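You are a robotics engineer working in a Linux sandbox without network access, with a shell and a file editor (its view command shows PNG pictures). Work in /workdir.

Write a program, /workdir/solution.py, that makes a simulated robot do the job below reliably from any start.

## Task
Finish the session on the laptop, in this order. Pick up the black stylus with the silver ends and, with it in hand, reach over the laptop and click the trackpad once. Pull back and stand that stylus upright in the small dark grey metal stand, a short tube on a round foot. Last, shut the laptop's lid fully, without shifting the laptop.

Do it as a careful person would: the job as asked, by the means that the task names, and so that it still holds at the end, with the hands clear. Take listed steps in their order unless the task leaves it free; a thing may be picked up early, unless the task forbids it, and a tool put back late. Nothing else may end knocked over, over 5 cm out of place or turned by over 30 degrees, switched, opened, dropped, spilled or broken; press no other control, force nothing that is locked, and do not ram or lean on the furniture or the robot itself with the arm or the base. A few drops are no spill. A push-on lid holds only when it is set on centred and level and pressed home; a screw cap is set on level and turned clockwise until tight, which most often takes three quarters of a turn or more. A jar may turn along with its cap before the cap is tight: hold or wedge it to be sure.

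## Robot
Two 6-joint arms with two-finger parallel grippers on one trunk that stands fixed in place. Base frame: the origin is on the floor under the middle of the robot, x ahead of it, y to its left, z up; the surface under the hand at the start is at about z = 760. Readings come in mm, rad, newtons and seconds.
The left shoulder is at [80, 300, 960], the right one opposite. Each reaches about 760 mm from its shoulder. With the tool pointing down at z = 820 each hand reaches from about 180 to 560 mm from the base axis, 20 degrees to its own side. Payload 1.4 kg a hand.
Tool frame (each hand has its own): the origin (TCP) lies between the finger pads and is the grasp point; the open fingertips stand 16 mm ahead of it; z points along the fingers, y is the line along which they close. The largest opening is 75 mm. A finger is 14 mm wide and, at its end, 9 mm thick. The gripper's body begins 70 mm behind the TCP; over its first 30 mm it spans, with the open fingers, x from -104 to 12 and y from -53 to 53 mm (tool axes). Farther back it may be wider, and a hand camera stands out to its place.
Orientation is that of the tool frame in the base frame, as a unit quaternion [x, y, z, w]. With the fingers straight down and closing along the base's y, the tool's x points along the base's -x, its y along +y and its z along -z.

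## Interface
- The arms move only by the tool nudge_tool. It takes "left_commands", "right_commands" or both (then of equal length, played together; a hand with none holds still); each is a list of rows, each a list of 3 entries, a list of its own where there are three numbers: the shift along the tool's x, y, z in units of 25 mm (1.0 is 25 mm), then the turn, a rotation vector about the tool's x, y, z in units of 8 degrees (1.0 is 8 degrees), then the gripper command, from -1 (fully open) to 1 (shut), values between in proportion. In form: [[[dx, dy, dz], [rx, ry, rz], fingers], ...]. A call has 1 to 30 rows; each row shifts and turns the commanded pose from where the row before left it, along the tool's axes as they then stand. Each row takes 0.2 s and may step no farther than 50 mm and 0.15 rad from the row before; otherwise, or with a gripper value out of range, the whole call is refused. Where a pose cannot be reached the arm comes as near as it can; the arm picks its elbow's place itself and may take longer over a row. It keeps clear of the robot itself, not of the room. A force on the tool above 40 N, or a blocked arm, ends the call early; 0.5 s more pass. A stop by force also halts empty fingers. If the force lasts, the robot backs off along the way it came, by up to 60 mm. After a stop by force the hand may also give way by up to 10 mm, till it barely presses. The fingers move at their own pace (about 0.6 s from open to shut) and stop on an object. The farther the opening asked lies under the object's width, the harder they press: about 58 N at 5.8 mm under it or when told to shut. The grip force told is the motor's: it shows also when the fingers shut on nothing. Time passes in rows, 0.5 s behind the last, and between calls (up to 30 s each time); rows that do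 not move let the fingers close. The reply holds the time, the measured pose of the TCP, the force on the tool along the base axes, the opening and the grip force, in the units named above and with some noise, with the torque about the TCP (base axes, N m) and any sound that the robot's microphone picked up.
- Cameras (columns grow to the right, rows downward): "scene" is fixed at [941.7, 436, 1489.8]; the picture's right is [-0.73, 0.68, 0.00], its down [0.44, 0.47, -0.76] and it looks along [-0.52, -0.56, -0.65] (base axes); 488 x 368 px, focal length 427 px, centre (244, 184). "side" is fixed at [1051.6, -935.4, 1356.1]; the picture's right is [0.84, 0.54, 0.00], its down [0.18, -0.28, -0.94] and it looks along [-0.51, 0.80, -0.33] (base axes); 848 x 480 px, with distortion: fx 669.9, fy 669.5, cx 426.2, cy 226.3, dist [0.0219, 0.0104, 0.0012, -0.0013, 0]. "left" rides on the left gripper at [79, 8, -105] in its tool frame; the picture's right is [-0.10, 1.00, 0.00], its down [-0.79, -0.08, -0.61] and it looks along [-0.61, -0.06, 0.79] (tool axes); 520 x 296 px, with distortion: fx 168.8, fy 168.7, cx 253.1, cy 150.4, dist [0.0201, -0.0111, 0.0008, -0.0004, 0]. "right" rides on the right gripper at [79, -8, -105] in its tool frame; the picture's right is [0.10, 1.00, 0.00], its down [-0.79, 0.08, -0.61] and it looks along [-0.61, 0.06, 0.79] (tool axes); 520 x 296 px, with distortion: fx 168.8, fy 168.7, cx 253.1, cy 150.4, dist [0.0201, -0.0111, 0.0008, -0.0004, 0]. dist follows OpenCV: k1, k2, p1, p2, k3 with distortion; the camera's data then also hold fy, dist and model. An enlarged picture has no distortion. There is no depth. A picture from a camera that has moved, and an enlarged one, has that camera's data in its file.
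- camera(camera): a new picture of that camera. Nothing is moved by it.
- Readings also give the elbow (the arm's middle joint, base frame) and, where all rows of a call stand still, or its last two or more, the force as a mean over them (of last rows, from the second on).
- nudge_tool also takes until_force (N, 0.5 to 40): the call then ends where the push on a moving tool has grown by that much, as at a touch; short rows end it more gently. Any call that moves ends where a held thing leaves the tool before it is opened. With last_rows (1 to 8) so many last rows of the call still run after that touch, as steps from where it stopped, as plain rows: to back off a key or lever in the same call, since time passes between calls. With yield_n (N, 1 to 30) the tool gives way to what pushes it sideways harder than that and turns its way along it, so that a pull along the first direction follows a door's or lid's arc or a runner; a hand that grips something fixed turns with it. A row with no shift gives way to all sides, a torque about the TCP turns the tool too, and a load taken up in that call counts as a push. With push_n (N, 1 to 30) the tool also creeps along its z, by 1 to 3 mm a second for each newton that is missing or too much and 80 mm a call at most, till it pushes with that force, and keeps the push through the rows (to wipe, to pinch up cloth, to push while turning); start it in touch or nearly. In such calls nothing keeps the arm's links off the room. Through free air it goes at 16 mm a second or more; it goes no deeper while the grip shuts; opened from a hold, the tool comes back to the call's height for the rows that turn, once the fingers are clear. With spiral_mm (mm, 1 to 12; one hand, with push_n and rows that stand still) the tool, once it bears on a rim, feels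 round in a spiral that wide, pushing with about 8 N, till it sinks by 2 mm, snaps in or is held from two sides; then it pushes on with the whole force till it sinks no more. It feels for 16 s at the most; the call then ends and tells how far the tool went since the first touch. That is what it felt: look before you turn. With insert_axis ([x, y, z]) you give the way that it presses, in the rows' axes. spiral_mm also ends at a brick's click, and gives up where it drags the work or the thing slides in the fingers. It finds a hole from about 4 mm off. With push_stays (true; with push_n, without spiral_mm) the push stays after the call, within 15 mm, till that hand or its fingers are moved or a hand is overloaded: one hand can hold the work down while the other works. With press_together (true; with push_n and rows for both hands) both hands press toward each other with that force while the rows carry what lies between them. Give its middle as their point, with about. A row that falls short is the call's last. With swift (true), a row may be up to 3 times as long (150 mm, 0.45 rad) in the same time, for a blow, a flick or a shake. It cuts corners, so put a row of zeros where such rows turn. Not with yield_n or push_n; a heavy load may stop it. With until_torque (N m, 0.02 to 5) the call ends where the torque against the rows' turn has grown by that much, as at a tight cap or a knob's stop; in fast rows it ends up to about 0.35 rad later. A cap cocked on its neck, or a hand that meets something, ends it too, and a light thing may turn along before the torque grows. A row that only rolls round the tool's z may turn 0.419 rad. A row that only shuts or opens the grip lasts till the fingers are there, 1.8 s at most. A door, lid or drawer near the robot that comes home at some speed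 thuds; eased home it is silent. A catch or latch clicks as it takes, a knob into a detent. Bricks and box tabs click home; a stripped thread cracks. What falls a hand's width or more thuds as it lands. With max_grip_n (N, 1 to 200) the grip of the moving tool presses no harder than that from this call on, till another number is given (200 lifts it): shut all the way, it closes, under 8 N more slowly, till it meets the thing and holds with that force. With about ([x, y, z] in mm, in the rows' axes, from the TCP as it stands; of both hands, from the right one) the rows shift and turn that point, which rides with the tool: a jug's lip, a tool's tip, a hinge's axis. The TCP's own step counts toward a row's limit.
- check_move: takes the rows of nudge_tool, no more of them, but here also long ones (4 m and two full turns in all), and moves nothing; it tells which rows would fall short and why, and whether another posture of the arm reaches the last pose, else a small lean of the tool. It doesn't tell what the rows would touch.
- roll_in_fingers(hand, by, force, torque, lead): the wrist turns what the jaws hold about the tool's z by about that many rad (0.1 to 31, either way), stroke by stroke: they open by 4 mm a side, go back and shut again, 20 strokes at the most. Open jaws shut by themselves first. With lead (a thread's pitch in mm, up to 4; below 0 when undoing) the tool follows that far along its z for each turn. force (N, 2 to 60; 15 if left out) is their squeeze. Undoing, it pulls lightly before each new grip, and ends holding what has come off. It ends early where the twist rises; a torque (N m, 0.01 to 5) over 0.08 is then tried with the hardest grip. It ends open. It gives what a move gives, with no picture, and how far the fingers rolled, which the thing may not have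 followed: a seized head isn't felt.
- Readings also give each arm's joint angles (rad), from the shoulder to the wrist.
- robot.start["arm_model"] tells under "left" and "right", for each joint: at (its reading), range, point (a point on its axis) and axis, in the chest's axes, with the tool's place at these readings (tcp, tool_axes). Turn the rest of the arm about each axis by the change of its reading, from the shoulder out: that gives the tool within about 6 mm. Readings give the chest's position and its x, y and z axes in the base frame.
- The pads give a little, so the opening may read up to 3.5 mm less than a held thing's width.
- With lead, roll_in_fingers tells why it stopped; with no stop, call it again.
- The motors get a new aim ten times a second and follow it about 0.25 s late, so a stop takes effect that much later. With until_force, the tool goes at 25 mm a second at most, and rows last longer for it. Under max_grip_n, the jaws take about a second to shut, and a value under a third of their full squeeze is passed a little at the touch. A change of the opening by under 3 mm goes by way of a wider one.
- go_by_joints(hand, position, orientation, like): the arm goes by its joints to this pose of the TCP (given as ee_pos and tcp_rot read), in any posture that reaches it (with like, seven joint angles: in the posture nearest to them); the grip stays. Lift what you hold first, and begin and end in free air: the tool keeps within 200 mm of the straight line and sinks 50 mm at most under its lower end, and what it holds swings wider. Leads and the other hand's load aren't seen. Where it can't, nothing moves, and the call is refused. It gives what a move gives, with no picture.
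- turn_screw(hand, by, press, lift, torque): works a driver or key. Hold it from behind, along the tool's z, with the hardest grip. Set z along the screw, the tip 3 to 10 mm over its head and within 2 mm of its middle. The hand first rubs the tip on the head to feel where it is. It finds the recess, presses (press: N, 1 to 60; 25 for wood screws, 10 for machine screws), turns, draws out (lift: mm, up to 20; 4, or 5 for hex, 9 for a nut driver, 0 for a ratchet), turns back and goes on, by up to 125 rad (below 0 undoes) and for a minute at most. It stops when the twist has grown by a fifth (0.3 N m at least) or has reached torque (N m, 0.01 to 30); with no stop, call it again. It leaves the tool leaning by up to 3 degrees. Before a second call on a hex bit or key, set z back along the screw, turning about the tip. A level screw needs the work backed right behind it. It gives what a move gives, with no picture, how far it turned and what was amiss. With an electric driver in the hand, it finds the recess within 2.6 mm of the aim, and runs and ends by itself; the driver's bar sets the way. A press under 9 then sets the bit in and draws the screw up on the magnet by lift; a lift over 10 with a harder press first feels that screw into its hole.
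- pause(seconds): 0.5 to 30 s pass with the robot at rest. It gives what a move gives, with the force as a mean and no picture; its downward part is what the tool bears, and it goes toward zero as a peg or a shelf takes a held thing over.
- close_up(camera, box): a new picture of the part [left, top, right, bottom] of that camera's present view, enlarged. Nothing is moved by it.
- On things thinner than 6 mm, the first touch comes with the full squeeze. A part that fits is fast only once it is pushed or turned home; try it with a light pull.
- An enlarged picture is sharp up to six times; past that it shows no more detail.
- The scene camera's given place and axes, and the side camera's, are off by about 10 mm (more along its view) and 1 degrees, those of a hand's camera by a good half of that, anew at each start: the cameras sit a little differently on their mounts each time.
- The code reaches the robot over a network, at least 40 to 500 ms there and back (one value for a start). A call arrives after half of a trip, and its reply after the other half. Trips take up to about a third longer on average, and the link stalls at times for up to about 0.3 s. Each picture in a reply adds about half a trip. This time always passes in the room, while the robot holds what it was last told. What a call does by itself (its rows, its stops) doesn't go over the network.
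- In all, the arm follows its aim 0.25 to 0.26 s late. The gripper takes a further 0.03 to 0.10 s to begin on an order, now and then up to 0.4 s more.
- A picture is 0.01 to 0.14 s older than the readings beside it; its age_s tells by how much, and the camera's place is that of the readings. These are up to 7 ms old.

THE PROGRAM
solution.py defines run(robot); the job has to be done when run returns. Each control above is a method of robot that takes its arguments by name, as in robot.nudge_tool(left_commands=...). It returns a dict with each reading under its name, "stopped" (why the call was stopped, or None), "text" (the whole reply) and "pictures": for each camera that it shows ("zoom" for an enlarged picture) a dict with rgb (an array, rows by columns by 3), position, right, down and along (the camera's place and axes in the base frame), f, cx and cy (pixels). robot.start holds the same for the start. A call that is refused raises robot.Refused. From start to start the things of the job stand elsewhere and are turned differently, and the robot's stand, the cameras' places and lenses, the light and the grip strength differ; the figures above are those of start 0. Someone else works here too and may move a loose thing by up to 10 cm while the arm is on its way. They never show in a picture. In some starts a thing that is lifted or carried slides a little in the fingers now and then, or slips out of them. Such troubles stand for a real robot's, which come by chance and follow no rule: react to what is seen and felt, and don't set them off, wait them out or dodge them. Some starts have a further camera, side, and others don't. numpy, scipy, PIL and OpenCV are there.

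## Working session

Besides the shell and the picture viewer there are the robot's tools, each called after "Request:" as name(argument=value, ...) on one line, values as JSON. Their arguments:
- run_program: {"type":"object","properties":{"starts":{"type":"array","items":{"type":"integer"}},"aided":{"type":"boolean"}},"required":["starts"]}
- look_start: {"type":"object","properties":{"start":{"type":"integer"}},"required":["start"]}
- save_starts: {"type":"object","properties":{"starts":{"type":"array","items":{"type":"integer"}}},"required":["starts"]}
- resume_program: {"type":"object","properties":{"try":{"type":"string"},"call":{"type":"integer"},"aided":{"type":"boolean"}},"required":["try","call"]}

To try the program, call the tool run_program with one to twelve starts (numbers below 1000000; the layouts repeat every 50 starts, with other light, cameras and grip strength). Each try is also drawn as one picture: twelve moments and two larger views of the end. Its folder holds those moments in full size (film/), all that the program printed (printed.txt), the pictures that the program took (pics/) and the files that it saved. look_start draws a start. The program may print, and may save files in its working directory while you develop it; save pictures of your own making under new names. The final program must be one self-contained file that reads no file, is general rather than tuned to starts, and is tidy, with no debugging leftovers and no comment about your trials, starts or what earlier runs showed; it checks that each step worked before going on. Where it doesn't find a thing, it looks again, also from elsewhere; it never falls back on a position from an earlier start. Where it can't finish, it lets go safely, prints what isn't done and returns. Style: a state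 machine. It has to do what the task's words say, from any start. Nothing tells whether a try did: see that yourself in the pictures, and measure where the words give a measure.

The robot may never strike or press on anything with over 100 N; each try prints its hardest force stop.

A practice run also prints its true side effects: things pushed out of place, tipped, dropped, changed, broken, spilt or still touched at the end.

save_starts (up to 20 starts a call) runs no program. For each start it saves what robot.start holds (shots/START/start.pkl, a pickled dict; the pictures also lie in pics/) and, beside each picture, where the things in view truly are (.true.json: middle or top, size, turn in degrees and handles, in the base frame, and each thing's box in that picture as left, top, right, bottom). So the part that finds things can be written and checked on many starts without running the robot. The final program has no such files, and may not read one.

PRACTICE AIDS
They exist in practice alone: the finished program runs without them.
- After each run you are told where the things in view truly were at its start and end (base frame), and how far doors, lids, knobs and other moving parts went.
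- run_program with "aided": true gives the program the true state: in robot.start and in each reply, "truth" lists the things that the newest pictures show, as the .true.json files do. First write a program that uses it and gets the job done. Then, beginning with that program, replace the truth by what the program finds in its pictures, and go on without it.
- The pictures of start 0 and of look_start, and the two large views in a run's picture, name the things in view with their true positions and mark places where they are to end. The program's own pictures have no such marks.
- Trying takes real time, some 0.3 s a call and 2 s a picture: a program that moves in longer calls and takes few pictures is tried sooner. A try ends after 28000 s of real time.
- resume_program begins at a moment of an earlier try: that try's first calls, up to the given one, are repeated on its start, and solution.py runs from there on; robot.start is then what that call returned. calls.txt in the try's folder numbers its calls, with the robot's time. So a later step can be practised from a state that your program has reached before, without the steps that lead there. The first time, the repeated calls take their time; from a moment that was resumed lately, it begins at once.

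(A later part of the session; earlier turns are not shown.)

```bash
cd /workdir && cat src/3_things.py
```

```text
# ---------------------------------------------------------------- the things

# Laptop frame: origin on the table under the hinge's middle, x toward the back.
# Lid frame: origin on the hinge, the lid reaches along -x, z points out of its back.
DECK_FRONT, DECK_SLOPE, LAPTOP_HALF_WIDTH = -223.6, 0.029, 163.6
LID_LENGTH, LID_BACK, LID_OPEN = 224.0, 11.5, 96 * DEGREE
# Stylus frame: origin at the tip, z toward the cap.
STYLUS_LENGTH, STYLUS_RADIUS, BARREL = 122.0, 4.75, (15.2, 89.6)
# Stand frame: origin under the middle of the foot, z up.
STAND_HEIGHT, STAND_FLOOR, FOOT_RADIUS = 50.0, 8.0, 24.0
# Outline of an open finger as the hand's camera sees it, in the tool frame: from, to, outward.
FINGER_EDGES = np.array([((3.7, 40.5, 14.6), (3.6, 45.1, -10.3), (0, 1, 0)),
                         ((3.4, 38.2, 16.2), (3.4, 40.4, 17.2), (0, 0, 1)),
                         ((3.1, 37.6, 16.2), (-6.6, 37.6, 16.1), (0, -1, 0)),
                         ((-8.7, 37.6, 14.5), (-19.9, 37.6, 2.0), (0, -1, 0))])


def deck(x, y):
    return np.array([x, y, 13.5 + DECK_SLOPE * x])


TRACKPAD = deck(-171.0, 0.0)


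def lid_frame(opened):
    return frame(rotation([0, opened - DECK_SLOPE, 0]), [0, 0, 9.0])


def laptop_outline(_eye, opened):
    """The keyboard's, the deck's and the lit screen's borders."""
    base = [segment(deck(-122.5, -130), deck(-122.5, 130), (-1, 0, 0), DARK, 16),
            segment(deck(-14.8, -115), deck(-14.8, 115), (1, 0, 0), DARK, 10),
            segment(deck(DECK_FRONT, -150), deck(DECK_FRONT, 150), (-1, 0, 0), GREY, 14)]
    screen = [segment((-24.9, -140, 6.4), (-24.9, 140, 6.4), (1, 0, 0), BLUE, 16),
              segment((-203.6, -140, 6.4), (-203.6, 140, 6.4), (-1, 0, 0), BLUE, 16)]
    for side in (1, -1):
        rim = side * LAPTOP_HALF_WIDTH
        base += [segment(deck(-120, side * 138), deck(-30, side * 138), (0, side, 0), DARK, 7),
                 segment(deck(-205, rim), deck(-30, rim), (0, side, 0), GREY, 10)]
        screen += [segment((-30, side * 143.7, 6.4), (-190, side * 143.7, 6.4), (0, side, 0), BLUE, 12)]
    return np.vstack(base + [moved(np.vstack(screen), lid_frame(opened))])


def lid_outline(_eye, opened):
    """The rim of the lid, for when it is nearly shut."""
    rim = [segment((-LID_LENGTH, -140, 6), (-LID_LENGTH, 140, 6), (-1, 0, 0), GREY, 16),
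           segment((0, -140, 9), (0, 140, 9), (1, 0, 0), GREY, 10)]
    rim += [segment((-205, side * LAPTOP_HALF_WIDTH, 6), (-20, side * LAPTOP_HALF_WIDTH, 6), (0, side, 0), GREY, 10)
            for side in (1, -1)]
    return moved(np.vstack(rim), lid_frame(opened))


def stand_outline(eye, _extra=0.0):
    def angles(first, last, count):
        return yaw_of(eye) + np.linspace(first, last, count) * DEGREE

    # From low down, the ridge round the mouth hides the bore's near rim and the tube's far rim.
    low = eye[2] - STAND_HEIGHT < 0.7 * np.hypot(*eye[:2])
    ridge, bore, tube = (STAND_HEIGHT, 8.46), (48.6, 6.64), (48.6, 10.37)
    return np.vstack([
        flanks(eye, (22.0, 11.69), (47.0, 10.37), DARK, 12),
        arc(*bore, angles(110, 250, 10), DARK),
        arc(*ridge, angles(-32, 32, 6), DARK) if low else arc(*bore, angles(-70, 70, 6), DARK),
        arc(*tube, angles(-70, 70, 8), BRIGHT),
        arc(*(ridge if low else tube), angles(120, 240, 6), GREY),
        arc(0.0, FOOT_RADIUS, angles(-80, 80, 12), DARK),
        arc(5.0, FOOT_RADIUS, np.r_[angles(95, 130, 4), angles(-130, -95, 4)], GREY)])


def band(eye, height, radius, outward, kind, count=6):
    """The near part of a ring round the stylus, where its colour changes."""
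    edges = arc(height, radius, yaw_of(eye) + np.linspace(-40, 40, count) * DEGREE, kind)
    edges[:, 6:9] = outward * UP
    return edges


def barrel(eye, low, high, count):
    return flanks(eye, (low, STYLUS_RADIUS), (high, STYLUS_RADIUS), DARK, count)


def nib(eye):
    """The rubber tip, and the borders of the silver cone behind it."""
    sight = unit(eye - 3.0 * UP)
    side = unit(np.cross(UP, sight))
    angles = np.linspace(-70, 70, 7)[:, None] * DEGREE
    outward = np.cos(angles) * np.cross(side, sight) + np.sin(angles) * side
    dome = np.column_stack([3.0 * (UP + outward), np.cross(sight, outward), outward, np.full(7, DARK)])
    return np.vstack([dome, band(eye, 3.5, 3.0, 1, DARK, 4), band(eye, BARREL[0], STYLUS_RADIUS, -1, DARK, 8)])


def lying_outline(eye, _extra=0.0):
    end = band(eye * [-1, -1, 1] if eye[2] > STYLUS_LENGTH else eye, STYLUS_LENGTH, 4.8, 1, GREY)
    return np.vstack([nib(eye), barrel(eye, 19, 84, 14), band(eye, BARREL[1], STYLUS_RADIUS, 1, DARK),
                      flanks(eye, (92, 4.8), (118, 4.8), GREY, 3), end])


def held_outline(eye, bleed):
    """The front part of the stylus. Blur makes black things look thinner, by bleed mm a side."""
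    edges = np.vstack([nib(eye), barrel(eye, 18, 48, 14)])
    edges[:, :3] -= bleed * edges[:, 6:9]
    return edges


def standing_outline(eye, _extra=0.0):
    return np.vstack([barrel(eye, 50, 84, 12), band(eye, BARREL[1], STYLUS_RADIUS, 1, DARK)])


def fingers_outline(_eye, _extra=0.0):
    return np.vstack([segment(*(edge * [1, side, 1]), DARK, 6) for edge in FINGER_EDGES for side in (1, -1)])


def lying_stylus(middle, yaw):
    """The stylus's pose with its cap toward yaw."""
    z = heading(yaw)
    return frame(np.column_stack([UP, np.cross(z, UP), z]), middle - z * STYLUS_LENGTH / 2)


def middle_of(stylus):
    return apply(stylus, UP * STYLUS_LENGTH / 2)


def find_laptop(view):
    """Searches the table for the blue keys and screen; returns a good Fit or None."""
    red, _, blue = np.moveaxis(view.rgb, 2, 0)
    keys, screen = (cv2.GaussianBlur(mask.astype(np.float32), (0, 0), 3)
                    for mask in ((blue > red) & (blue < 130), (blue > red + 45) & (blue >= 130)))
    key_points = np.array([deck(x, y) for x in (-110, -70, -30) for y in (-120, -60, 0, 60, 120)])
    screen_points = apply(lid_frame(LID_OPEN), corners((-185, -115, -40), (-125, -60, 0, 60, 125), [6]))
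    places = grid((400, 900), (-450, 350), 12, TABLE)
    options = []
    for yaw in np.arange(-40, 41, 10) * DEGREE:
        turn = rotation(yaw * UP)
        score = sum(view.sample(mask, view.project(places[:, None] + points @ turn.T)).mean(1)
                    for mask, points in ((keys, key_points), (screen, screen_points)))
        options.append((score.max(), frame(turn, places[score.argmax()])))
    for score, guess in sorted(options, key=lambda option: -option[0])[:3]:
        if score > 0.4:
            rough = Fit(view, laptop_outline, guess, [40, 40, 25, 0.08, 0.08, 0.15], (45, 30, 20, 12),
                        LID_OPEN, deck(-80, 0))
            fit = fit_laptop(view, rough.pose, LID_OPEN, 0.2, (16, 10, 6, 3))
            if fit:
                return fit
    return None


def fit_laptop(view, guess, opened, swing, reaches=(20, 14, 9, 5, 3, 2)):
    fit = Fit(view, laptop_outline, guess, [15, 15, 15, 0.04, 0.04, 0.04, swing], reaches, opened, deck(-80, 0))
    return fit if fit.good(0.7, 0.35) else None


def stylus_guesses(view, places):
    """Poses of dark bars on these places that have a lighter, grey stretch at either end."""
    def probe(points):
        return view.sample(view.channels, view.project(points))

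    places = places[view.shows(view.project(places))] + STYLUS_RADIUS * UP
    if not len(places):
        return []
    ring = np.array([13 * heading(yaw) for yaw in np.arange(8) * np.pi / 4])
    darker = np.median(probe(places[:, None] + ring)[..., DARK], axis=1) - probe(places)[:, DARK]
    places = places[np.argsort(-darker)[:1200]]
    template = corners((-50, -38, -23, -8, 7, 22, 36, 45, 54), (0, -11, 11), [0])
    yaws = np.arange(0, 360, 5) * DEGREE
    scores = []
    for yaw in yaws:
        seen = probe(places[:, None] + template @ rotation(yaw * UP).T).reshape(len(places), 9, 3, 4)
        step = seen[:, :, 1:].min(2) - seen[:, :, 0]
        dark = np.clip(step[:, 1:6, DARK], -0.3, 0.5).mean(1)
        grey = np.clip(step[:, [0, 6, 7, 8], GREY], -0.1, 0.3).mean(1)
        light = seen[:, :, 0, DARK]
        lighter = np.clip(light[:, [0, 6, 7, 8]] - light[:, 1:6].mean(1, keepdims=True), -0.2, 0.4).mean(1)
        scores.append(dark + np.minimum(0.5 * (grey + lighter), dark))
    scores = np.array(scores)
    chosen = best_apart(places, scores.max(0), 0.3, 40, 3)
    return [lying_stylus(places[i], yaws[scores[:, i].argmax()]) for i in chosen]


def fit_lying_stylus(view, guess, slack, support):
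    """Tries the stylus both ways round near the guess; returns the better Fit if it is good, else None."""
    middle, turns = UP * STYLUS_LENGTH / 2, np.arange(-6, 7, 3) * DEGREE
    fits = [Fit(view, lying_outline, slide_onto(view, lying_outline, pose, slack, turns, 1.8),
                [10, 10, 10, 0.1, 0.06, 1e-4], (6, 4, 3, 2, 1.2, 0.8), pivot=middle)
            for pose in (guess, guess @ about(middle, rotation([np.pi, 0, 0])))]
    fit = max(fits, key=lambda fit: fit.support)
    trace(None, "ways", *[f.support for f in fits], fit.seen)  # DEV
    return fit if fit.good(support, 0.6) else None


def stand_guesses(view, places):
    """Poses on these places at which the stand's outline matches best."""
    places = places[view.shows(view.project(places + 35 * UP))]
    scores = np.zeros(len(places))
    # Places that lie near each other show the stand from about the same side.
    _, patches = np.unique(places // 60, axis=0, return_inverse=True)
    for patch in np.unique(patches):
        members = patches.ravel() == patch
        edges = stand_outline(view.eye - places[members].mean(0))
        points = edges[:, :3] + places[members, None]
        scores[members] = contrast(view, points, edges[:, 6:9], edges[:, 9], gap=3.0, cap=0.15, share=0.8)
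    return [on_table(*places[i, :2]) for i in best_apart(places, scores, 0.5, 30, 3)]


def fit_stand(view, guess, slack, lean=0.03):
    pose = slide_onto(view, stand_outline, guess, slack)
    fit = Fit(view, stand_outline, pose, [8, 8, 8, lean, lean, 1e-4], (3, 2, 1.5, 1, 0.7), pivot=UP * STAND_HEIGHT)
    return fit if fit.good(0.62, 0.5) else None


def stands_in(view, stand):
    """Whether the view shows the stylus upright in the stand and down on its floor."""
    holder = fit_stand(view, stand, 18)
    if holder is None:
        return False
    guess = slide_onto(view, standing_outline, shifted(holder.pose, STAND_FLOOR * UP), 6)
    fit = Fit(view, standing_outline, guess, [2, 2, 5, 0.07, 0.07, 1e-4], (4, 3, 2, 1.2, 0.8), pivot=40 * UP)
    tip, cap = apply(inverse(holder.pose) @ fit.pose, [0 * UP, STYLUS_LENGTH * UP])
    trace(None, "standing", fit.support, fit.seen, tip, cap)  # DEV
    return fit.good(0.6, 0.6) and np.linalg.norm(tip - STAND_FLOOR * UP) < 12 and angle_between(cap - tip, UP) < 0.25
```

```bash
cd /workdir && cat src/4_arm.py src/5_plan.py
```

```text
# ---------------------------------------------------------------- the arms

WRIST = np.array([-44.0, 0.0, -166.4])
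SHOULDER_OFFSET, UPPER_ARM, FOREARM, WRIST_LINK, ELBOW_BEND = 20.0, 264.0, 252.2, 73.9, 0.24
JOINTS_LOW = np.array([-2.5, -1.53, 0.4, -1.536, -1.536, -2.06])
JOINTS_HIGH = np.array([2.5, 2.05, 3.05, 1.536, 1.536, 2.06])
JOINT_STIFFNESS = np.array([80, 80, 80, 10, 10, 10]) * 1000.0
JOINT_PLAY = np.array([0.015, 0.05, 0.035, 0.035, 0.03, 0.03])
FINGERTIP, WIDE_OPEN, RUN_UP = 16.0, 75.0, 36.0


class Setback(Exception):
    """A step did not work out; the state machine decides how to go on."""


def skeleton(joints, base):
    """The elbow, the fourth joint, the wrist's middle, the fifth joint's axis and the tool's pose."""
    out = heading(joints[0])
    side = np.array([-out[1], out[0], 0.0])

    def leaning(angle):
        return np.sin(angle) * out + np.cos(angle) * UP

    elbow = base + SHOULDER_OFFSET * out + UPPER_ARM * leaning(joints[1])
    fourth = elbow + FOREARM * leaning(joints[1] + joints[2] - ELBOW_BEND)
    link, fifth = leaning(joints[1:4].sum()), leaning(joints[1:4].sum() + np.pi / 2)
    wrist = fourth + WRIST_LINK * link
    z = np.cos(joints[4]) * link + np.sin(joints[4]) * side
    y = np.cos(joints[4]) * side - np.sin(joints[4]) * link
    cos, sin = np.cos(joints[5]), np.sin(joints[5])
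    axes = np.column_stack([cos * fifth + sin * y, cos * y - sin * fifth, z])
    return elbow, fourth, wrist, fifth, frame(axes, wrist - axes @ WRIST)


def tool_pose(joints, base):
    return skeleton(joints, base)[-1]


def solve_joints(pose, base):
    """Joint angles, elbow up, for this tool pose; out of reach, the elbow comes out straight."""
    wrist, x, z = apply(pose, WRIST) - base, pose[:3, 0], pose[:3, 2]
    out = heading(yaw_of(wrist))
    side = np.array([-out[1], out[0], 0.0])
    pitch, swing = np.arctan2(z @ out, z[2]) % (2 * np.pi), np.arcsin(np.clip(z @ side, -1, 1))
    link, fifth = np.sin(pitch) * out + np.cos(pitch) * UP, np.cos(pitch) * out - np.sin(pitch) * UP
    roll = np.arctan2(x @ (np.cos(swing) * side - np.sin(swing) * link), x @ fifth)
    fourth = wrist - WRIST_LINK * link - SHOULDER_OFFSET * out
    bend = np.arccos(np.clip((fourth @ fourth - UPPER_ARM ** 2 - FOREARM ** 2) / (2 * UPPER_ARM * FOREARM), -1, 1))
    shoulder = (np.arctan2(fourth @ out, fourth[2])
                - np.arctan2(FOREARM * np.sin(bend), UPPER_ARM + FOREARM * np.cos(bend)))
    return np.array([yaw_of(wrist), shoulder, bend + ELBOW_BEND, pitch - shoulder - bend - ELBOW_BEND, swing, roll])


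class Arm:
    """One arm with its gripper and camera. Its poses are corrected for the joints' offsets."""

    def __init__(self, robot, side):
        self.robot, self.side = robot, side
        points = np.array(robot.start["arm_model"][side]["point"]) + robot.start["chest position"]
        self.base = np.array([points[0, 0], points[0, 1], points[1, 2]])
        self.offsets = np.zeros(6)
        self.take(robot.start)
        self.aim = self.read_joints
        self.mount = inverse(self.pose) @ camera_pose(robot.start["pictures"][side])
        self.lens = robot.start["pictures"][side]
        self.grip = -1.0
        self.clicks = 0

    def take(self, reply):
        """Takes over this arm's readings from a reply."""
        turn, place, opening, force = (np.array(reply[f"{self.side}_{name}"], float)
                                       for name in ("tcp_rot", "ee_pos", "opening", "contact_force"))
        self.read_joints = self.solve(frame(Rotation.from_quat(turn).as_matrix(), place))
        self.opening, self.force = float(opening), force

    @property
    def joints(self):
        return self.read_joints + self.offsets

    @property
    def pose(self):
        return tool_pose(self.joints, self.base)

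    def solve(self, pose):
        return solve_joints(pose, self.base)

    def leeway(self, pose):
        """How far the joint nearest to its limit stays from it at this pose."""
        joints = self.solve(pose) - self.offsets
        return min(np.min(joints - JOINTS_LOW), np.min(JOINTS_HIGH - joints))

    # Motion. The joints are soft, so the aim (what they are told) differs from where they are.

    def follow(self, path, step, loaded=False):
        """Leads the aim through these joint vectors, by at most step mm a row.

        In free air the next move is reckoned from where the arm has got to. Under load it is
        reckoned from the aim, so that the push is known and can be taken back.
        """
        rows, here = [], tool_pose(self.aim, self.base)
        before = self.aim, self.read_joints  # DEV
        for joints in path:
            start, goal = self.aim, np.clip(joints - self.offsets, JOINTS_LOW - 0.05, JOINTS_HIGH)
            for count in itertools.count(1):
                poses = [here] + [tool_pose(start + (goal - start) * (k + 1) / count, self.base) for k in range(count)]
                moves = [inverse(a) @ b for a, b in zip(poses, poses[1:])]
                if all(np.linalg.norm(move[:3, 3]) <= step and np.trace(move[:3, :3]) >= 1 + 2 * np.cos(0.12)
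                       for move in moves):
                    break
            rows += [[(move[:3, 3] / 25).tolist(), (turn_of(move[:3, :3]) / (8 * DEGREE)).tolist(), self.grip]
                     for move in moves]
            self.aim, here = goal, poses[-1]
        for first in range(0, len(rows), 30):
            reply = self.robot.nudge_tool(**{f"{self.side}_commands": rows[first:first + 30]})
            self.take(reply)
            self.clicks += any("heard" in line and "click" in line for line in reply["text"].splitlines())
            if reply["stopped"]:
                self.aim = self.read_joints
                raise Setback(reply["stopped"])
        trace(None, "moved", self.side, self.aim - before[0], self.read_joints - before[1], len(path), loaded)  # DEV
        if not loaded:
            self.aim = self.read_joints

    def straight(self, target, step=15, loaded=False):
        start = self.pose
        shift, turn = target[:3, 3] - start[:3, 3], turn_of(target[:3, :3] @ start[:3, :3].T)
        count = int(max(np.linalg.norm(shift) / step, np.linalg.norm(turn) / 0.1)) + 1
        poses = [frame(rotation(turn * part) @ start[:3, :3], start[:3, 3] + shift * part)
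                 for part in np.arange(1, count + 1) / count]
        self.follow([self.solve(pose) for pose in poses], 1.5 * step, loaded)

    def settle(self, origin, target, point, within, tries=3):
        """Comes down from origin onto target until this point of the tool is that near its place.

        A joint sticks until its aim has crossed its play. So each try takes a run-up, and friction
        then holds all joints back just as it will in the downward move that follows.
        """
        goal = self.solve(target)
        back = self.solve(origin) - goal
        run_up = goal + np.copysign(np.maximum(np.abs(back), JOINT_PLAY), back)
        for _ in range(tries):
            shoulder_first = self.joints + np.minimum(run_up - self.joints, 0) * [0, 1, 0, 0, 0, 0]
            self.follow([shoulder_first, run_up, goal + 0.6 * back, goal + 0.3 * back, goal], 8)
            trace(None, "settle", apply(self.pose, point) - apply(target, point), (self.joints - goal) / DEGREE * 10)  # DEV
            if np.linalg.norm(apply(self.pose, point) - apply(target, point)) < within:
                break

    def deflection(self, joints, point, force):
        """How far the aim must lie beyond these joint angles for a tool point to exert this force."""
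        place = apply(tool_pose(joints, self.base), point)
        levers = np.array([apply(tool_pose(joints + 1e-4 * axis, self.base), point) - place for axis in np.eye(6)])
        return levers @ force / 1e-4 / JOINT_STIFFNESS

    def fingers(self, opening, loaded=False):
        self.grip = float(1 - 2 * opening / WIDE_OPEN)
        self.follow([self.aim + self.offsets] * 4, 1, loaded)

    # Seeing.

    def view_of(self, picture, mask=True):
        pose, half = self.pose, self.opening / 2
        view = View(picture, pose @ self.mount)
        if mask:
            for side in (1, -1):
                tip = corners((-6, 7), (side * (half - 1), side * (half + 6)), [FINGERTIP + 2])
                root = corners((-45, 12), (side * (half - 1), side * (half + 30)), [-48])
                view.hide(apply(pose, np.vstack([tip, root])))
            view.hide(apply(pose, corners((-104, 12), (-half - 40, half + 40), (-100, -48))))
        return view

    def look(self, points=None, mask=True):
        """A new picture: the whole view, or a close-up that takes in these points."""
        if points is None:
            picture = self.robot.camera(camera=self.side)["pictures"][self.side]
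        else:
            whole = self.view_of(self.lens, mask=False)
            pixels = whole.project(points)
            low, high = np.clip(pixels.min(0), 0, whole.size), np.clip(pixels.max(0), 0, whole.size)
            half = whole.size / 2 * np.clip(np.max((high - low) / whole.size), 1 / 6, 0.98)
            middle = np.clip((low + high) / 2, half, whole.size - half)
            box = np.round(np.r_[middle - half, middle + half]).astype(int).tolist()
            picture = self.robot.close_up(camera=self.side, box=box)["pictures"]["zoom"]
        return self.view_of(picture, mask)

    def calibrate_mount(self):
        """Finds how the camera sits on the hand from the open fingers; tells whether it did."""
        pose = self.pose
        view = self.look(apply(pose, corners([0], (-66, 66), (-35, 38))), mask=False)
        guesses = [shifted(pose, depth * unit(pose[:3, 3] - view.eye)) for depth in (-12, 0, 12)]
        fit = max((Fit(view, fingers_outline, slide_onto(view, fingers_outline, guess, 18, gap=2.0),
                       [7, 7, 7, 0.01, 0.01, 0.01], (5, 4, 3, 2, 1, 0.7)) for guess in guesses),
                  key=lambda fit: fit.support)
        if fit.good(0.7, 0.7):
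            self.mount = inverse(fit.pose) @ view.pose
        trace(None, "mount", fit.support, fit.seen, self.mount[:3, 3])  # DEV
        return fit.good(0.7, 0.7)

    def calibrate_joints(self, sightings):
        """Finds the joints' offsets that make the laptop lie level and in one place in all sightings.

        A sighting is the joint readings and the laptop's pose in the camera. Returns its true pose.
        """
        def misses(x):
            errors = [inverse(on_table(*x[6:])) @ tool_pose(joints + x[:6], self.base) @ self.mount @ seen
                      for joints, seen in sightings]
            return np.concatenate([x[:6] / [0.001, 0.01, 0.01, 0.05, 0.05, 0.05]]
                                  + [np.r_[error[:3, 3] / 4, turn_of(error[:3, :3]) / 0.008] for error in errors])

        rough = tool_pose(sightings[0][0], self.base) @ self.mount @ sightings[0][1]
        x = least_squares(misses, np.r_[np.zeros(6), rough[:2, 3], yaw_of(rough[:3, 0])],
                          x_scale=[0.01] * 6 + [5, 5, 0.01]).x
        self.offsets = x[:6]
        return on_table(*x[6:])


# ---------------------------------------------------------------- planning

DECK_BOX = ((DECK_FRONT, -LAPTOP_HALF_WIDTH, -20), (12, LAPTOP_HALF_WIDTH, 13))
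LID_BOX = ((-LID_LENGTH, -LAPTOP_HALF_WIDTH, 3), (0, LAPTOP_HALF_WIDTH, LID_BACK))
# The stylus is pinched PINCH ahead of the TCP and GRIP_PLACE from its tip. For the work the
# fingers lean toward the tip, so that the camera clears the table when the stylus is upright.
PINCH, GRIP_PLACE, WORK_LEAN, PICK_OPENING = 15.0, 64.0, 23 * DEGREE, 34.0
HOOK_OVERLAP, HOOK_SIDEWAYS = 38.0, -70.0


def box_distance(points, low, high):
    return np.linalg.norm(points - np.clip(points, low, high), axis=-1)


class Desk:
    """Where the things are believed to be; None stands for not known."""

    def __init__(self):
        self.laptop = self.stand = self.stylus = None
        self.opened = LID_OPEN
        self.stand_top = STAND_HEIGHT

    @property
    def lid(self):
        return self.laptop @ lid_frame(self.opened)

    def distance(self, points):
        """How far each point is from the laptop and the stand."""
        gaps = [np.full(len(points), np.inf)]
        if self.laptop is not None:
            gaps += [box_distance(apply(inverse(self.laptop), points), *DECK_BOX),
                     box_distance(apply(inverse(self.lid), points), *LID_BOX)]
        if self.stand is not None:
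            x, y, z = apply(inverse(self.stand), points).T
            section = np.column_stack([np.hypot(x, y), z])
            gaps += [box_distance(section, (0, -20), size) for size in ((FOOT_RADIUS, 12), (12, self.stand_top))]
        return np.min(gaps, axis=0)


def clearance(arm, desk, joints, opening):
    """The least gap between the arm, taken as a set of balls, and what is on the desk."""
    elbow, fourth, wrist, fifth, pose = skeleton(joints, arm.base)
    fingers = [(x, side * (opening / 2 + y), z, radius)
               for x, y, z, radius in ((0, 3, 10, 7), (-1, 5, -4, 9), (-8, 9, -22, 12), (-20, 14, -44, 18))
               for side in (1, -1)]
    body = [(x, y, -80, 22) for x in (-84, -46, -8) for y in (-34, 0, 34)]
    hand = np.array(fingers + body + [(82, 0, -110, 22), (35, 0, -125, 20), (-44, 0, -125, 36)])
    links = [wrist - 35 * fifth, wrist + 35 * fifth] + [fourth + part * (elbow - fourth) for part in (0, 0.3, 0.6)]
    centres = np.vstack([apply(pose, hand[:, :3]), links])
    radii = np.r_[hand[:, 3], np.full(len(links), 38)]
    over_table = (centres[:, 2] - TABLE - radii)[len(fingers):]
    return min(np.min(desk.distance(centres) - radii), over_table.min())


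def comfort(arm, desk, poses, opening):
    """From 1 where the arm has ample room at all of these poses, down to 0 where it has none."""
    leeway = min(arm.leeway(pose) for pose in poses) / 0.25
    if leeway <= 0:
        return 0.0
    return min(1.0, leeway, *(clearance(arm, desk, arm.solve(pose), opening) / 18 for pose in poses))


def easiest(options, rate, floor=0.25):
    """Of (cost, option) pairs, the option whose rating less its cost is best; None if none will do."""
    best, best_score = None, -np.inf
    for cost, option in sorted(options, key=lambda pair: pair[0]):
        if 1 - cost <= best_score:
            break
        rating = rate(option)
        if rating > floor and rating - cost > best_score:
            best, best_score = option, rating - cost
    return best


def rest_pose(arm):
    """The hand drawn back and up on its own side."""
    side = np.sign(arm.base[1])
    return frame(pointing(0.1 * side, 65 * DEGREE), arm.base + [260, 40 * side, 70])


def route(arm, desk, target, load=()):
    """Joint vectors that lead to target clear of the desk; load lists points held in the tool."""
    def room(joints):
        gap = clearance(arm, desk, joints, arm.opening)
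        points = apply(tool_pose(joints, arm.base), np.vstack([FINGERTIP * UP, *load]))
        return min(gap, desk.distance(points).min() - 5, points[:, 2].min() - TABLE)

    start, goal = arm.joints, arm.solve(target)
    rise, drop = (arm.solve(shifted(pose, 70 * UP)) for pose in (arm.pose, target))
    rest = arm.solve(rest_pose(arm))
    needed = min(30, room(start), room(goal)) - 4
    for way in ([], [drop], [rise, drop], [rest], [rise, rest, drop]):
        stops = [start, *way, goal]
        if all(room(a + (b - a) * part) > needed for a, b in zip(stops, stops[1:]) for part in np.linspace(0, 1, 16)):
            return stops[1:]
    raise Setback("there is no clear way")


def hold(facing, lean, roll=0.0, place=GRIP_PLACE):
    """The tool's pose in the lying stylus's frame; facing 1 has the camera on the tip's side."""
    axes = np.array([[0, 0, -1], [0, -facing, 0], [-facing, 0, 0]]) @ rotation([roll, 0, 0]) @ rotation([0, lean, 0])
    return frame(axes, place * UP - PINCH * axes[:, 2])


WORK_HOLDS = [(abs(more) / 15, hold(1, WORK_LEAN + more * DEGREE)) for more in (0, -2, 3)]
FETCH_HOLDS = [(abs(lean) / 120 + abs(roll) / 25 + abs(place - 62) / 80, hold(facing, lean * DEGREE, roll * DEGREE, place))
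               for facing in (1, -1) for lean in (22, 12, 0, -12, -24, -34, -42)
               for roll in (0, 10, -10, 18, -18) for place in (62, 40)]


def above(grasp, height):
    """The pose from which the hand comes down to a grasp."""
    way = UP - grasp[:3, 2] if grasp[2, 0] < 0 else UP
    return shifted(grasp, height * way / way[2])


def grasp_comfort(arm, desk, stylus, tool):
    grasp = stylus @ tool
    return comfort(arm, desk, [grasp, above(grasp, 30), above(grasp, 65)], PICK_OPENING)


def choose_hold(arm, desk, holds):
    return easiest(holds, lambda tool: grasp_comfort(arm, desk, desk.stylus, tool))


def choose_spot(arm, desk, tool):
    """Where to lay the stylus, held as tool says, so that it can be taken up for the work."""
    def rate(stylus):
        room = desk.distance(apply(stylus, np.outer((0, 0.5, 1), STYLUS_LENGTH * UP))).min() / 60
        for option in (WORK_HOLDS[0][1], tool):
            room = min(room, grasp_comfort(arm, desk, stylus, option)) if room > 0 else 0
        return room

    places = apply(desk.laptop, grid((DECK_FRONT - 45, -60), (LAPTOP_HALF_WIDTH + 70, LAPTOP_HALF_WIDTH + 280), 35, 0))
    places[:, 2] = TABLE + STYLUS_RADIUS
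    options = [(np.linalg.norm(place - middle_of(desk.stylus)) / 2000
                + abs((yaw - yaw_of(place - arm.base) + np.pi) % (2 * np.pi) - np.pi) / 20, lying_stylus(place, yaw))
               for place in places for yaw in np.arange(-180, 180, 15) * DEGREE]
    return easiest(options, rate)


def upright(held, tip, yaw):
    """The tool's pose that has the held stylus upright with its tip at this point."""
    axes = pointing(yaw, WORK_LEAN)
    axes = turn_onto(axes @ held[:3, 2], UP) @ axes
    return frame(axes, tip - axes @ held[:3, 3])


def choose_heading(arm, desk, held, tip, rise):
    """From which side the hand best brings the upright stylus's tip down to this point."""
    straight_out = yaw_of(tip - arm.base)
    options = [(abs(turn) / 100, straight_out + turn * DEGREE) for turn in range(-40, 41, 8)]
    return easiest(options, lambda yaw: comfort(arm, desk, [upright(held, tip + height * UP, yaw)
                                                            for height in (0, rise / 2, rise)], 2 * STYLUS_RADIUS), 0.15)


def stand_viewpoints(arm, desk):
    """Poses from which the camera looks past the open fingers at the stand and what stands in it."""
    middle = apply(desk.stand, 60 * UP)
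    for pitch, turn in ((55, 0), (45, -20), (45, 20), (30, 0)):
        axes = pointing(yaw_of(middle - arm.base) + turn * DEGREE, pitch * DEGREE)
        pose = frame(axes, middle - axes @ (15, 0, 135))
        if comfort(arm, desk, [pose], WIDE_OPEN) > 0.4:
            yield pose


def hook(arm, desk, opened, lift=0.0):
    """The tool's pose, as steep as the arm can reach, with the shut fingers laid over the lid's edge."""
    lid = desk.laptop @ lid_frame(opened)
    edge, inward = apply(lid, (-LID_LENGTH, HOOK_SIDEWAYS, LID_BACK)), lid[:3, 0]
    for pitch in np.arange(70, 10, -1.5) * DEGREE:
        axes = pointing((yaw_of(edge - arm.base) + yaw_of(desk.laptop[:3, 0])) / 2, pitch)
        tip = edge + lift * UP + (HOOK_OVERLAP * axes[:, 2] if pitch < opened
                                  else (HOOK_OVERLAP + 15 * (pitch - opened)) * inward)
        pose = frame(axes, tip - axes @ (5, 0, FINGERTIP))
        if arm.solve(pose)[2] > 0.7 and arm.leeway(pose) > 0.15:
            return pose
    raise Setback("the lid's edge is out of reach")
```

```bash
cd /workdir && cat src/6_job.py
```

```text
# ---------------------------------------------------------------- the job

# Left-hand viewpoints over the table as (TCP, yaw, pitch in degrees); the right hand's are mirrored.
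VIEWPOINTS = [((330, 230, 1020), -0.35, 50), ((340, 230, 1000), -0.3, 82), ((400, 360, 1010), -0.3, 66),
              ((300, 110, 1010), -0.1, 66), ((290, 330, 1010), 0.1, 88), ((300, 40, 1030), -0.4, 80)]
CLICK_FORCES, LID_DRAG, LID_PRESS = (0.0, 4.5, 6.5), 1.0, 6.0
HOVER, DEPTH = 8.0, 39.0
VISITS = 8


def viewpoints(arm):
    side = np.sign(arm.base[1])
    return [frame(pointing(side * yaw, pitch * DEGREE), np.array(place) * [1, side, 1])
            for place, yaw, pitch in VIEWPOINTS]


def stylus_box(stylus, margin, length=STYLUS_LENGTH):
    return apply(stylus, corners((-margin, margin), (-margin, margin), (-margin, length + margin)))


def stand_box(stand, margin):
    reach = (-FOOT_RADIUS - margin, FOOT_RADIUS + margin)
    return apply(stand, corners(reach, reach, (0, STAND_HEIGHT + margin)))


class Job:
    """The state machine. Each state does one step, checks it, and returns the next state."""

    def __init__(self, robot):
        self.left, self.right = Arm(robot, "left"), Arm(robot, "right")
        self.desk = Desk()
        self.held = None  # the stylus's pose in the left tool
        self.fit_for_work = False
        self.clicked = self.stowed = self.latched = self.shut = False

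    def run(self):
        state, visits = self.prepare, Counter()
        while state is not None and visits[state] < VISITS:
            visits[state] += 1
            trace(self, "STATE", state.__name__)  # DEV
            try:
                state = state()
            except Setback as setback:
                print(f"{state.__name__}: {setback}")
                state = self.recover
        self.finish()

    def next_step(self):
        """The state that follows from what is done and what is known."""
        if self.desk.laptop is None:
            return self.locate_laptop
        if self.stowed:
            return self.shut_lid if self.right.offsets.any() else self.locate_lid
        if self.desk.stand is None or (self.held is None and self.desk.stylus is None):
            return self.search
        if self.held is None:
            return self.pick_up
        if not self.fit_for_work:
            return self.lay_down
        return self.stow if self.clicked else self.click

    # States.

    def prepare(self):
        for arm in (self.right, self.left):
            if not arm.calibrate_mount():
                self.travel(arm, rest_pose(arm))
                arm.calibrate_mount()
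            arm.fingers(0)
        self.travel(self.right, rest_pose(self.right))
        return self.next_step()

    def locate_laptop(self):
        self.survey_laptop(self.left)
        return self.next_step()

    def search(self):
        """Looks over the table from one viewpoint after another for what is missing."""
        arm, desk = self.left, self.desk
        places = grid((200, 830), (-300, 600), 2.5, TABLE)
        places = places[desk.distance(places) > 5]
        poses = viewpoints(arm)
        for pose in sorted(poses[:2], key=lambda pose: np.linalg.norm(pose - arm.pose)) + poses[2:]:
            self.travel(arm, pose)
            view = self.look()
            for guess in stand_guesses(view, places) if desk.stand is None else []:
                desk.stand = desk.stand if desk.stand is not None else self.sight_stand(guess, 10)
            for guess in stylus_guesses(view, places) if self.held is None and desk.stylus is None else []:
                desk.stylus = desk.stylus if desk.stylus is not None else self.sight_stylus(guess, 10, 0.6)
            if self.next_step() != self.search:
                return self.next_step()
        raise Setback("the stylus or its stand is not to be seen")

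    def pick_up(self):
        """Takes the stylus for the work if the arm can, else in whatever way it can be fetched."""
        arm, desk = self.left, self.desk
        tool = choose_hold(arm, desk, WORK_HOLDS)
        self.fit_for_work = tool is not None
        if tool is None:
            tool = choose_hold(arm, desk, FETCH_HOLDS)
        if tool is None:
            desk.stylus = None
            raise Setback("the stylus lies out of reach")
        planned = desk.stylus
        for height, opening, slack, move in ((65, 60, 22, self.travel), (28, PICK_OPENING, 10, Arm.straight)):
            arm.fingers(opening)
            move(arm, above(desk.stylus @ tool, height))
            desk.stylus = self.sight_stylus(desk.stylus, slack, 0.48)
            if desk.stylus is None:
                raise Setback("the stylus is not where it was")
            if np.abs(stylus_box(desk.stylus, 0) - stylus_box(planned, 0)).max() > 25:
                return self.pick_up
        grasp = desk.stylus @ tool
        self.touch_down(grasp)
        arm.fingers(0)
        self.held = inverse(tool)
        self.check_grip()
        arm.straight(above(grasp, 65))
        self.check_grip()
        if self.fit_for_work:
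            self.fit_for_work = self.measure_held()
        return self.next_step()

    def lay_down(self):
        """Lays the stylus where it can be taken up with the hold that the work needs."""
        arm, desk = self.left, self.desk
        tool = inverse(self.held)
        spot = choose_spot(arm, desk, tool)
        if spot is None:
            raise Setback("there is no free spot for the stylus")
        self.travel(arm, above(spot @ tool, 50))
        self.check_grip()
        self.touch_down(spot @ tool)
        self.held, desk.stylus = None, spot
        arm.fingers(PICK_OPENING)
        arm.straight(above(spot @ tool, 70))
        return self.next_step()

    def click(self):
        """Brings the upright stylus over the trackpad and pushes until the click is heard."""
        arm, desk = self.left, self.desk
        pad = apply(desk.laptop, TRACKPAD)
        yaw = self.heading_for(pad, 55)
        self.travel(arm, upright(self.held, pad + 50 * UP, yaw))
        self.measure_held()
        fit = fit_laptop(self.look(), desk.laptop, desk.opened, 0.01)
        if fit is None:
            arm.straight(shifted(arm.pose, 60 * UP))
            return self.locate_laptop
        trace(self, "laptop", fit.pose, fit.support)  # DEV
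        pad, tip, clicks = apply(fit.pose, TRACKPAD), self.held[:3, 3], arm.clicks
        over, touching = upright(self.held, pad + 18 * UP, yaw), arm.solve(upright(self.held, pad, yaw))
        try:
            arm.settle(shifted(over, RUN_UP * UP), over, tip, 3)
            trace(self, "tip", pad)  # DEV
            # One slow, steady push, for a quick touch can bounce and click twice.
            for force in CLICK_FORCES:
                if arm.clicks == clicks:
                    arm.follow([touching + arm.deflection(touching, tip, -force * UP)], 1.5, loaded=True)
                    trace(self, "press", force)  # DEV
        finally:
            self.clicked = arm.clicks > clicks
        arm.follow([touching, arm.solve(over)], 6)
        arm.straight(shifted(arm.pose, 50 * UP))
        if not self.clicked:
            raise Setback("no click was heard")
        return self.next_step()

    def stow(self):
        """Brings the tip over the stand's mouth by eye, lowers the stylus in and lets go."""
        arm, desk = self.left, self.desk
        yaw = self.approach_stand()
        arm.straight(self.over_mouth(40, yaw))
        for height, within, slack in [(18, 4, 12), (HOVER, 1.2, 6)] + [(HOVER, 1.2, 4)] * 4:
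            arm.settle(self.over_mouth(height + RUN_UP, yaw), self.over_mouth(height, yaw), self.held[:3, 3], within)
            if not self.measure_held():
                self.fit_for_work = False
                raise Setback("the stylus is not seen in the fingers")
            desk.stand = self.sight_mouth(slack)
            miss = self.tip_miss(HOVER)
            trace(self, "miss", miss)  # DEV
            if np.hypot(*miss[:2]) < 1.5 and abs(miss[2]) < 4:
                break
        else:
            raise Setback("the tip does not come to rest over the mouth")
        trace(self, "scene", yaw)  # DEV
        for heights in ((4, 0, -4, -6), (-10, -14), (-18, -22), (-26, -30), (-34, -DEPTH)):
            arm.follow([arm.solve(self.over_mouth(height, yaw)) for height in heights], 2.5, loaded=True)
            trace(self, "lag", self.tip_miss(heights[-1]))  # DEV
            self.check_grip()
            if self.tip_miss(heights[-1])[2] > 6:
                raise Setback("the stylus does not go in")
        self.look()  # DEV
        self.held = desk.stylus = None
        arm.fingers(PICK_OPENING)
        arm.straight(shifted(arm.pose, 30 * UP - 60 * heading(yaw)))
        return self.check_standing

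    def check_standing(self):
        arm, desk = self.left, self.desk
        desk.stand_top = STAND_FLOOR + STYLUS_LENGTH
        arm.fingers(WIDE_OPEN)
        for pose in stand_viewpoints(arm, desk):
            self.travel(arm, pose)
            if stands_in(self.look(np.vstack([stand_box(desk.stand, 8), stylus_box(desk.stand, 16)])), desk.stand):
                self.stowed = True
                self.travel(arm, rest_pose(arm))
                return self.next_step()
        self.travel(arm, rest_pose(arm))
        desk.stand, desk.stand_top = None, STAND_HEIGHT
        arm.fingers(0)
        raise Setback("the stylus is not seen standing in the stand")

    def locate_lid(self):
        self.survey_laptop(self.right)
        return self.shut_lid

    def shut_lid(self):
        """Hooks the fingers over the lid's edge, draws it down along its arc and presses it home."""
        arm, desk, tip = self.right, self.desk, FINGERTIP * UP
        start = hook(arm, desk, desk.opened + 0.03, 60)
        self.travel(arm, shifted(start, 20 * UP - 130 * heading(yaw_of(start[:3, 2]))))
        arm.straight(start)
        arm.settle(hook(arm, desk, desk.opened + 0.03, RUN_UP), hook(arm, desk, desk.opened + 0.03), tip, 5, 2)
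        trace(self, "lid")  # DEV
        drag, glide = [], []
        for opened in np.linspace(desk.opened, 0, 25):
            pose, closing = hook(arm, desk, opened), -(desk.laptop @ lid_frame(opened))[:3, 2]
            joints = arm.solve(pose)
            if pose[:3, 2] @ closing < 0:
                # The fingers lie flatter than the lid: they bear down on its edge and drag it.
                joints += arm.deflection(joints, tip, LID_DRAG * pose[:3, 0] / max(pose[:3, 0] @ closing, 0.4))
            (drag if pose[:3, 2] @ closing < 0.1 else glide).append(joints)
        arm.follow(drag, 8)
        trace(self, "lid", np.linspace(desk.opened, 0, 25)[len(drag) - 1] / DEGREE, arm.pose[:3, 3] - tool_pose(drag[-1], arm.base)[:3, 3])  # DEV
        for part in np.array_split(glide[:-2], 4):
            arm.follow(part, 8)
            trace(self, "lid", arm.pose[:3, 3] - tool_pose(part[-1], arm.base)[:3, 3])  # DEV
        clicks = arm.clicks
        arm.follow(glide[-2:] + [joints + arm.deflection(joints, tip, -LID_PRESS * UP)], 3, loaded=True)
        trace(self, "lid", 0, arm.pose[:3, 3] - pose[:3, 3])  # DEV
        self.latched |= arm.clicks > clicks
        arm.follow([joints], 6)
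        arm.straight(shifted(arm.pose, 100 * UP))
        return self.check_lid

    def check_lid(self):
        """The lid counts as shut if it is seen lying flat; where it isn't seen, if its catch was heard."""
        arm, desk = self.right, self.desk
        arm.follow([arm.solve(rest_pose(arm))], 25)
        self.shut = self.latched
        for pose in viewpoints(arm)[:3]:
            self.travel(arm, pose)
            view = arm.look(apply(desk.laptop, 1.15 * corners(*zip(*DECK_BOX))))
            fit = Fit(view, lid_outline, desk.laptop, [4, 4, 3, 0.006, 0.006, 0.01, 0.1], (16, 10, 6, 4, 3))
            trace(self, "laptop", fit.pose, fit.support, fit.seen, fit.extra / DEGREE, (fit.pose - desk.laptop)[:3, 3])  # DEV
            if fit.good(0.7, 0.6):
                self.shut = fit.extra < (5 if self.latched else 1) * DEGREE
                break
        return None if self.shut else self.shut_lid

    def recover(self):
        """Lifts the working hand off whatever it met and sees whether it still holds the stylus."""
        arm, desk = self.right if self.stowed else self.left, self.desk
        lost = self.held is not None and not self.gripping()
        if lost:
            tip = apply(arm.pose, self.held[:3, 3])
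            self.held = desk.stylus = None
            if self.clicked and desk.stand is not None and np.linalg.norm((tip - desk.stand[:3, 3])[:2]) < 15:
                arm.fingers(PICK_OPENING)
                arm.straight(shifted(arm.pose, 40 * UP - 60 * heading(yaw_of(arm.pose[:3, 2]))))
                return self.check_standing
        if arm.pose[2, 3] < TABLE + 200:
            arm.straight(shifted(arm.pose, 70 * UP))
        return self.next_step()

    def finish(self):
        """Lays down what is still held, takes the hands clear and tells what is left undone."""
        steps = [self.lay_down] if self.held is not None else []
        steps += [lambda arm=arm: self.travel(arm, rest_pose(arm)) for arm in (self.left, self.right)]
        for step in steps:
            try:
                step()
            except Setback as setback:
                print(f"finish: {setback}")
        undone = [text for text, done in (("the trackpad is not clicked", self.clicked),
                                          ("the stylus is not in its stand", self.stowed),
                                          ("the lid is not shut", self.shut)) if not done]
        print("Not done: " + "; ".join(undone) if undone else "Done.")

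    # Moves.

    def travel(self, arm, target):
        load = [self.held[:3, 3], apply(self.held, STYLUS_LENGTH * UP)] if arm is self.left and self.held is not None else []
        arm.follow(route(arm, self.desk, target, load), 25)

    def touch_down(self, grasp):
        """Lowers the left hand to a grasp, where its fingertips just meet the table."""
        arm = self.left
        arm.settle(above(grasp, 12 + RUN_UP), above(grasp, 12), PINCH * UP, 2.0)
        height = np.inf
        for aim in range(3, -22, -3):
            arm.follow([arm.solve(above(grasp, aim) if aim > 0 else shifted(grasp, aim * UP))], 2.5, loaded=True)
            before, height = height, arm.pose[2, 3] - grasp[2, 3]
            trace(self, "down", aim, arm.pose[:3, 3] - grasp[:3, 3])  # DEV
            if height - aim > 7 and before - height < 1.2:
                break

    def heading_for(self, tip, rise):
        yaw = choose_heading(self.left, self.desk, self.held, tip, rise)
        if yaw is None:
            self.fit_for_work = False
            raise Setback("the stylus cannot be brought there as it is held")
        return yaw

    def over_mouth(self, height, yaw):
        return upright(self.held, apply(self.desk.stand, (STAND_HEIGHT + height) * UP), yaw)

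    def tip_miss(self, height):
        """Where the held stylus's tip is, from the point at this height over the stand's mouth."""
        return apply(self.left.pose, self.held[:3, 3]) - apply(self.desk.stand, (STAND_HEIGHT + height) * UP)

    def approach_stand(self):
        """Comes near the stand with the stylus upright and sights it; returns the hand's heading."""
        arm, desk = self.left, self.desk
        yaw = self.heading_for(apply(desk.stand, STAND_FLOOR * UP), 92)
        options = [(abs(back - 90) / 200, shifted(self.over_mouth(40, yaw), rotation(yaw * UP) @ (-back, aside, 0)))
                   for back in (90, 60) for aside in (38, -38)]
        self.travel(arm, easiest(options, lambda pose: comfort(arm, desk, [pose], arm.opening), -np.inf))
        self.measure_held()
        desk.stand = self.sight_stand(desk.stand, 22)
        if desk.stand is None:
            raise Setback("the stand is not where it was")
        return yaw

    # Checks and measurements.

    def gripping(self):
        return 4.0 < self.left.opening < 14.0

    def check_grip(self):
        if not self.gripping():
            raise Setback("the stylus is not between the fingers")

    def look(self, points=None):
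        """A view of the left camera in which the held stylus counts as being in the way."""
        view = self.left.look(points)
        if self.held is not None:
            view.hide(stylus_box(self.left.pose @ self.held, STYLUS_RADIUS + 1.5))
        return view

    def survey_laptop(self, arm):
        """Sights the laptop from two viewpoints, which also calibrates that arm's joints."""
        sightings = []
        for pose in viewpoints(arm):
            self.travel(arm, pose)
            fit = find_laptop(arm.look())
            if fit:
                lid = apply(fit.pose @ lid_frame(fit.extra), corners(*zip(*LID_BOX)))
                view = arm.look(np.vstack([lid, apply(fit.pose, corners(*zip(*DECK_BOX)))]))
                fit = fit_laptop(view, fit.pose, fit.extra, 0.05, (6, 4, 2.5, 1.5))
            if fit:
                trace(self, "laptop", fit.pose, fit.support, fit.seen, fit.extra / DEGREE)  # DEV
                sightings.append((arm.read_joints, inverse(view.pose) @ fit.pose))
                self.desk.laptop, self.desk.opened = arm.calibrate_joints(sightings), fit.extra
                trace(self, "laptop", self.desk.laptop, arm.offsets / DEGREE)  # DEV
            if len(sightings) == 2:
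                break
        if not sightings:
            raise Setback("the laptop is not to be seen")

    def sight_stylus(self, guess, slack, support):
        fit = fit_lying_stylus(self.look(stylus_box(guess, slack + 10)), guess, slack, support)
        trace(self, "stylus", fit and fit.pose, fit and fit.support)  # DEV
        return fit and lying_stylus(middle_of(fit.pose), yaw_of(fit.pose[:3, 2]))

    def sight_stand(self, guess, slack):
        fit = fit_stand(self.look(stand_box(guess, slack)), guess, slack)
        trace(self, "stand", fit and fit.pose, fit and fit.support)  # DEV
        return fit and frame(np.eye(3), apply(fit.pose, STAND_HEIGHT * UP) - STAND_HEIGHT * UP)

    def sight_mouth(self, slack):
        """The stand's pose from a close look at its mouth; it is forgotten if it isn't there."""
        guess = self.desk.stand
        view = self.look(apply(guess, corners((-16, 16), (-16, 16), (STAND_HEIGHT - 18, STAND_HEIGHT + 6))))
        fit = Fit(view, stand_outline, slide_onto(view, stand_outline, guess, slack, gap=0.8),
                  [5, 5, 5, 0.02, 0.02, 1e-4], (2, 1.5, 1, 0.7, 0.5), pivot=STAND_HEIGHT * UP)
        trace(self, "stand", fit.pose, fit.support, fit.seen)  # DEV
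        if not fit.good(0.6, 0.35):
            self.desk.stand = None
            raise Setback("the stand is not where it was")
        return frame(np.eye(3), apply(fit.pose, STAND_HEIGHT * UP) - STAND_HEIGHT * UP)

    def measure_held(self):
        """Measures how the stylus sits in the fingers; tells whether it was seen."""
        self.check_grip()
        arm = self.left
        for slack, turns in ((9, [0.0]), (28, np.arange(-9, 10, 3) * DEGREE)):
            view = arm.look(stylus_box(arm.pose @ self.held, slack, 45))
            guess = inverse(arm.pose) @ slide_onto(view, held_outline, arm.pose @ self.held, slack, turns)
            # The picture tells depth poorly, but the pinch lies at a known depth in the fingers.
            pinch = -guess[0, 3] / guess[0, 2] * UP
            sight = apply(guess, pinch) - arm.mount[:3, 3]
            guess = shifted(guess, sight * (PINCH - apply(guess, pinch)[2]) / sight[2])
            fit = Fit(view, held_outline, arm.pose @ guess, [0.3, 3, 6, 0.03, 0.1, 1e-4, 0.3], (3, 2, 1.2, 0.8, 0.5),
                      0.15, pinch)
            trace(self, "held", inverse(arm.pose) @ fit.pose, fit.support, fit.seen, fit.extra)  # DEV
            if fit.good(0.55, 0.6):
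                self.held = inverse(arm.pose) @ fit.pose
                return True
        return False


def run(robot):
    Job(robot).run()
```

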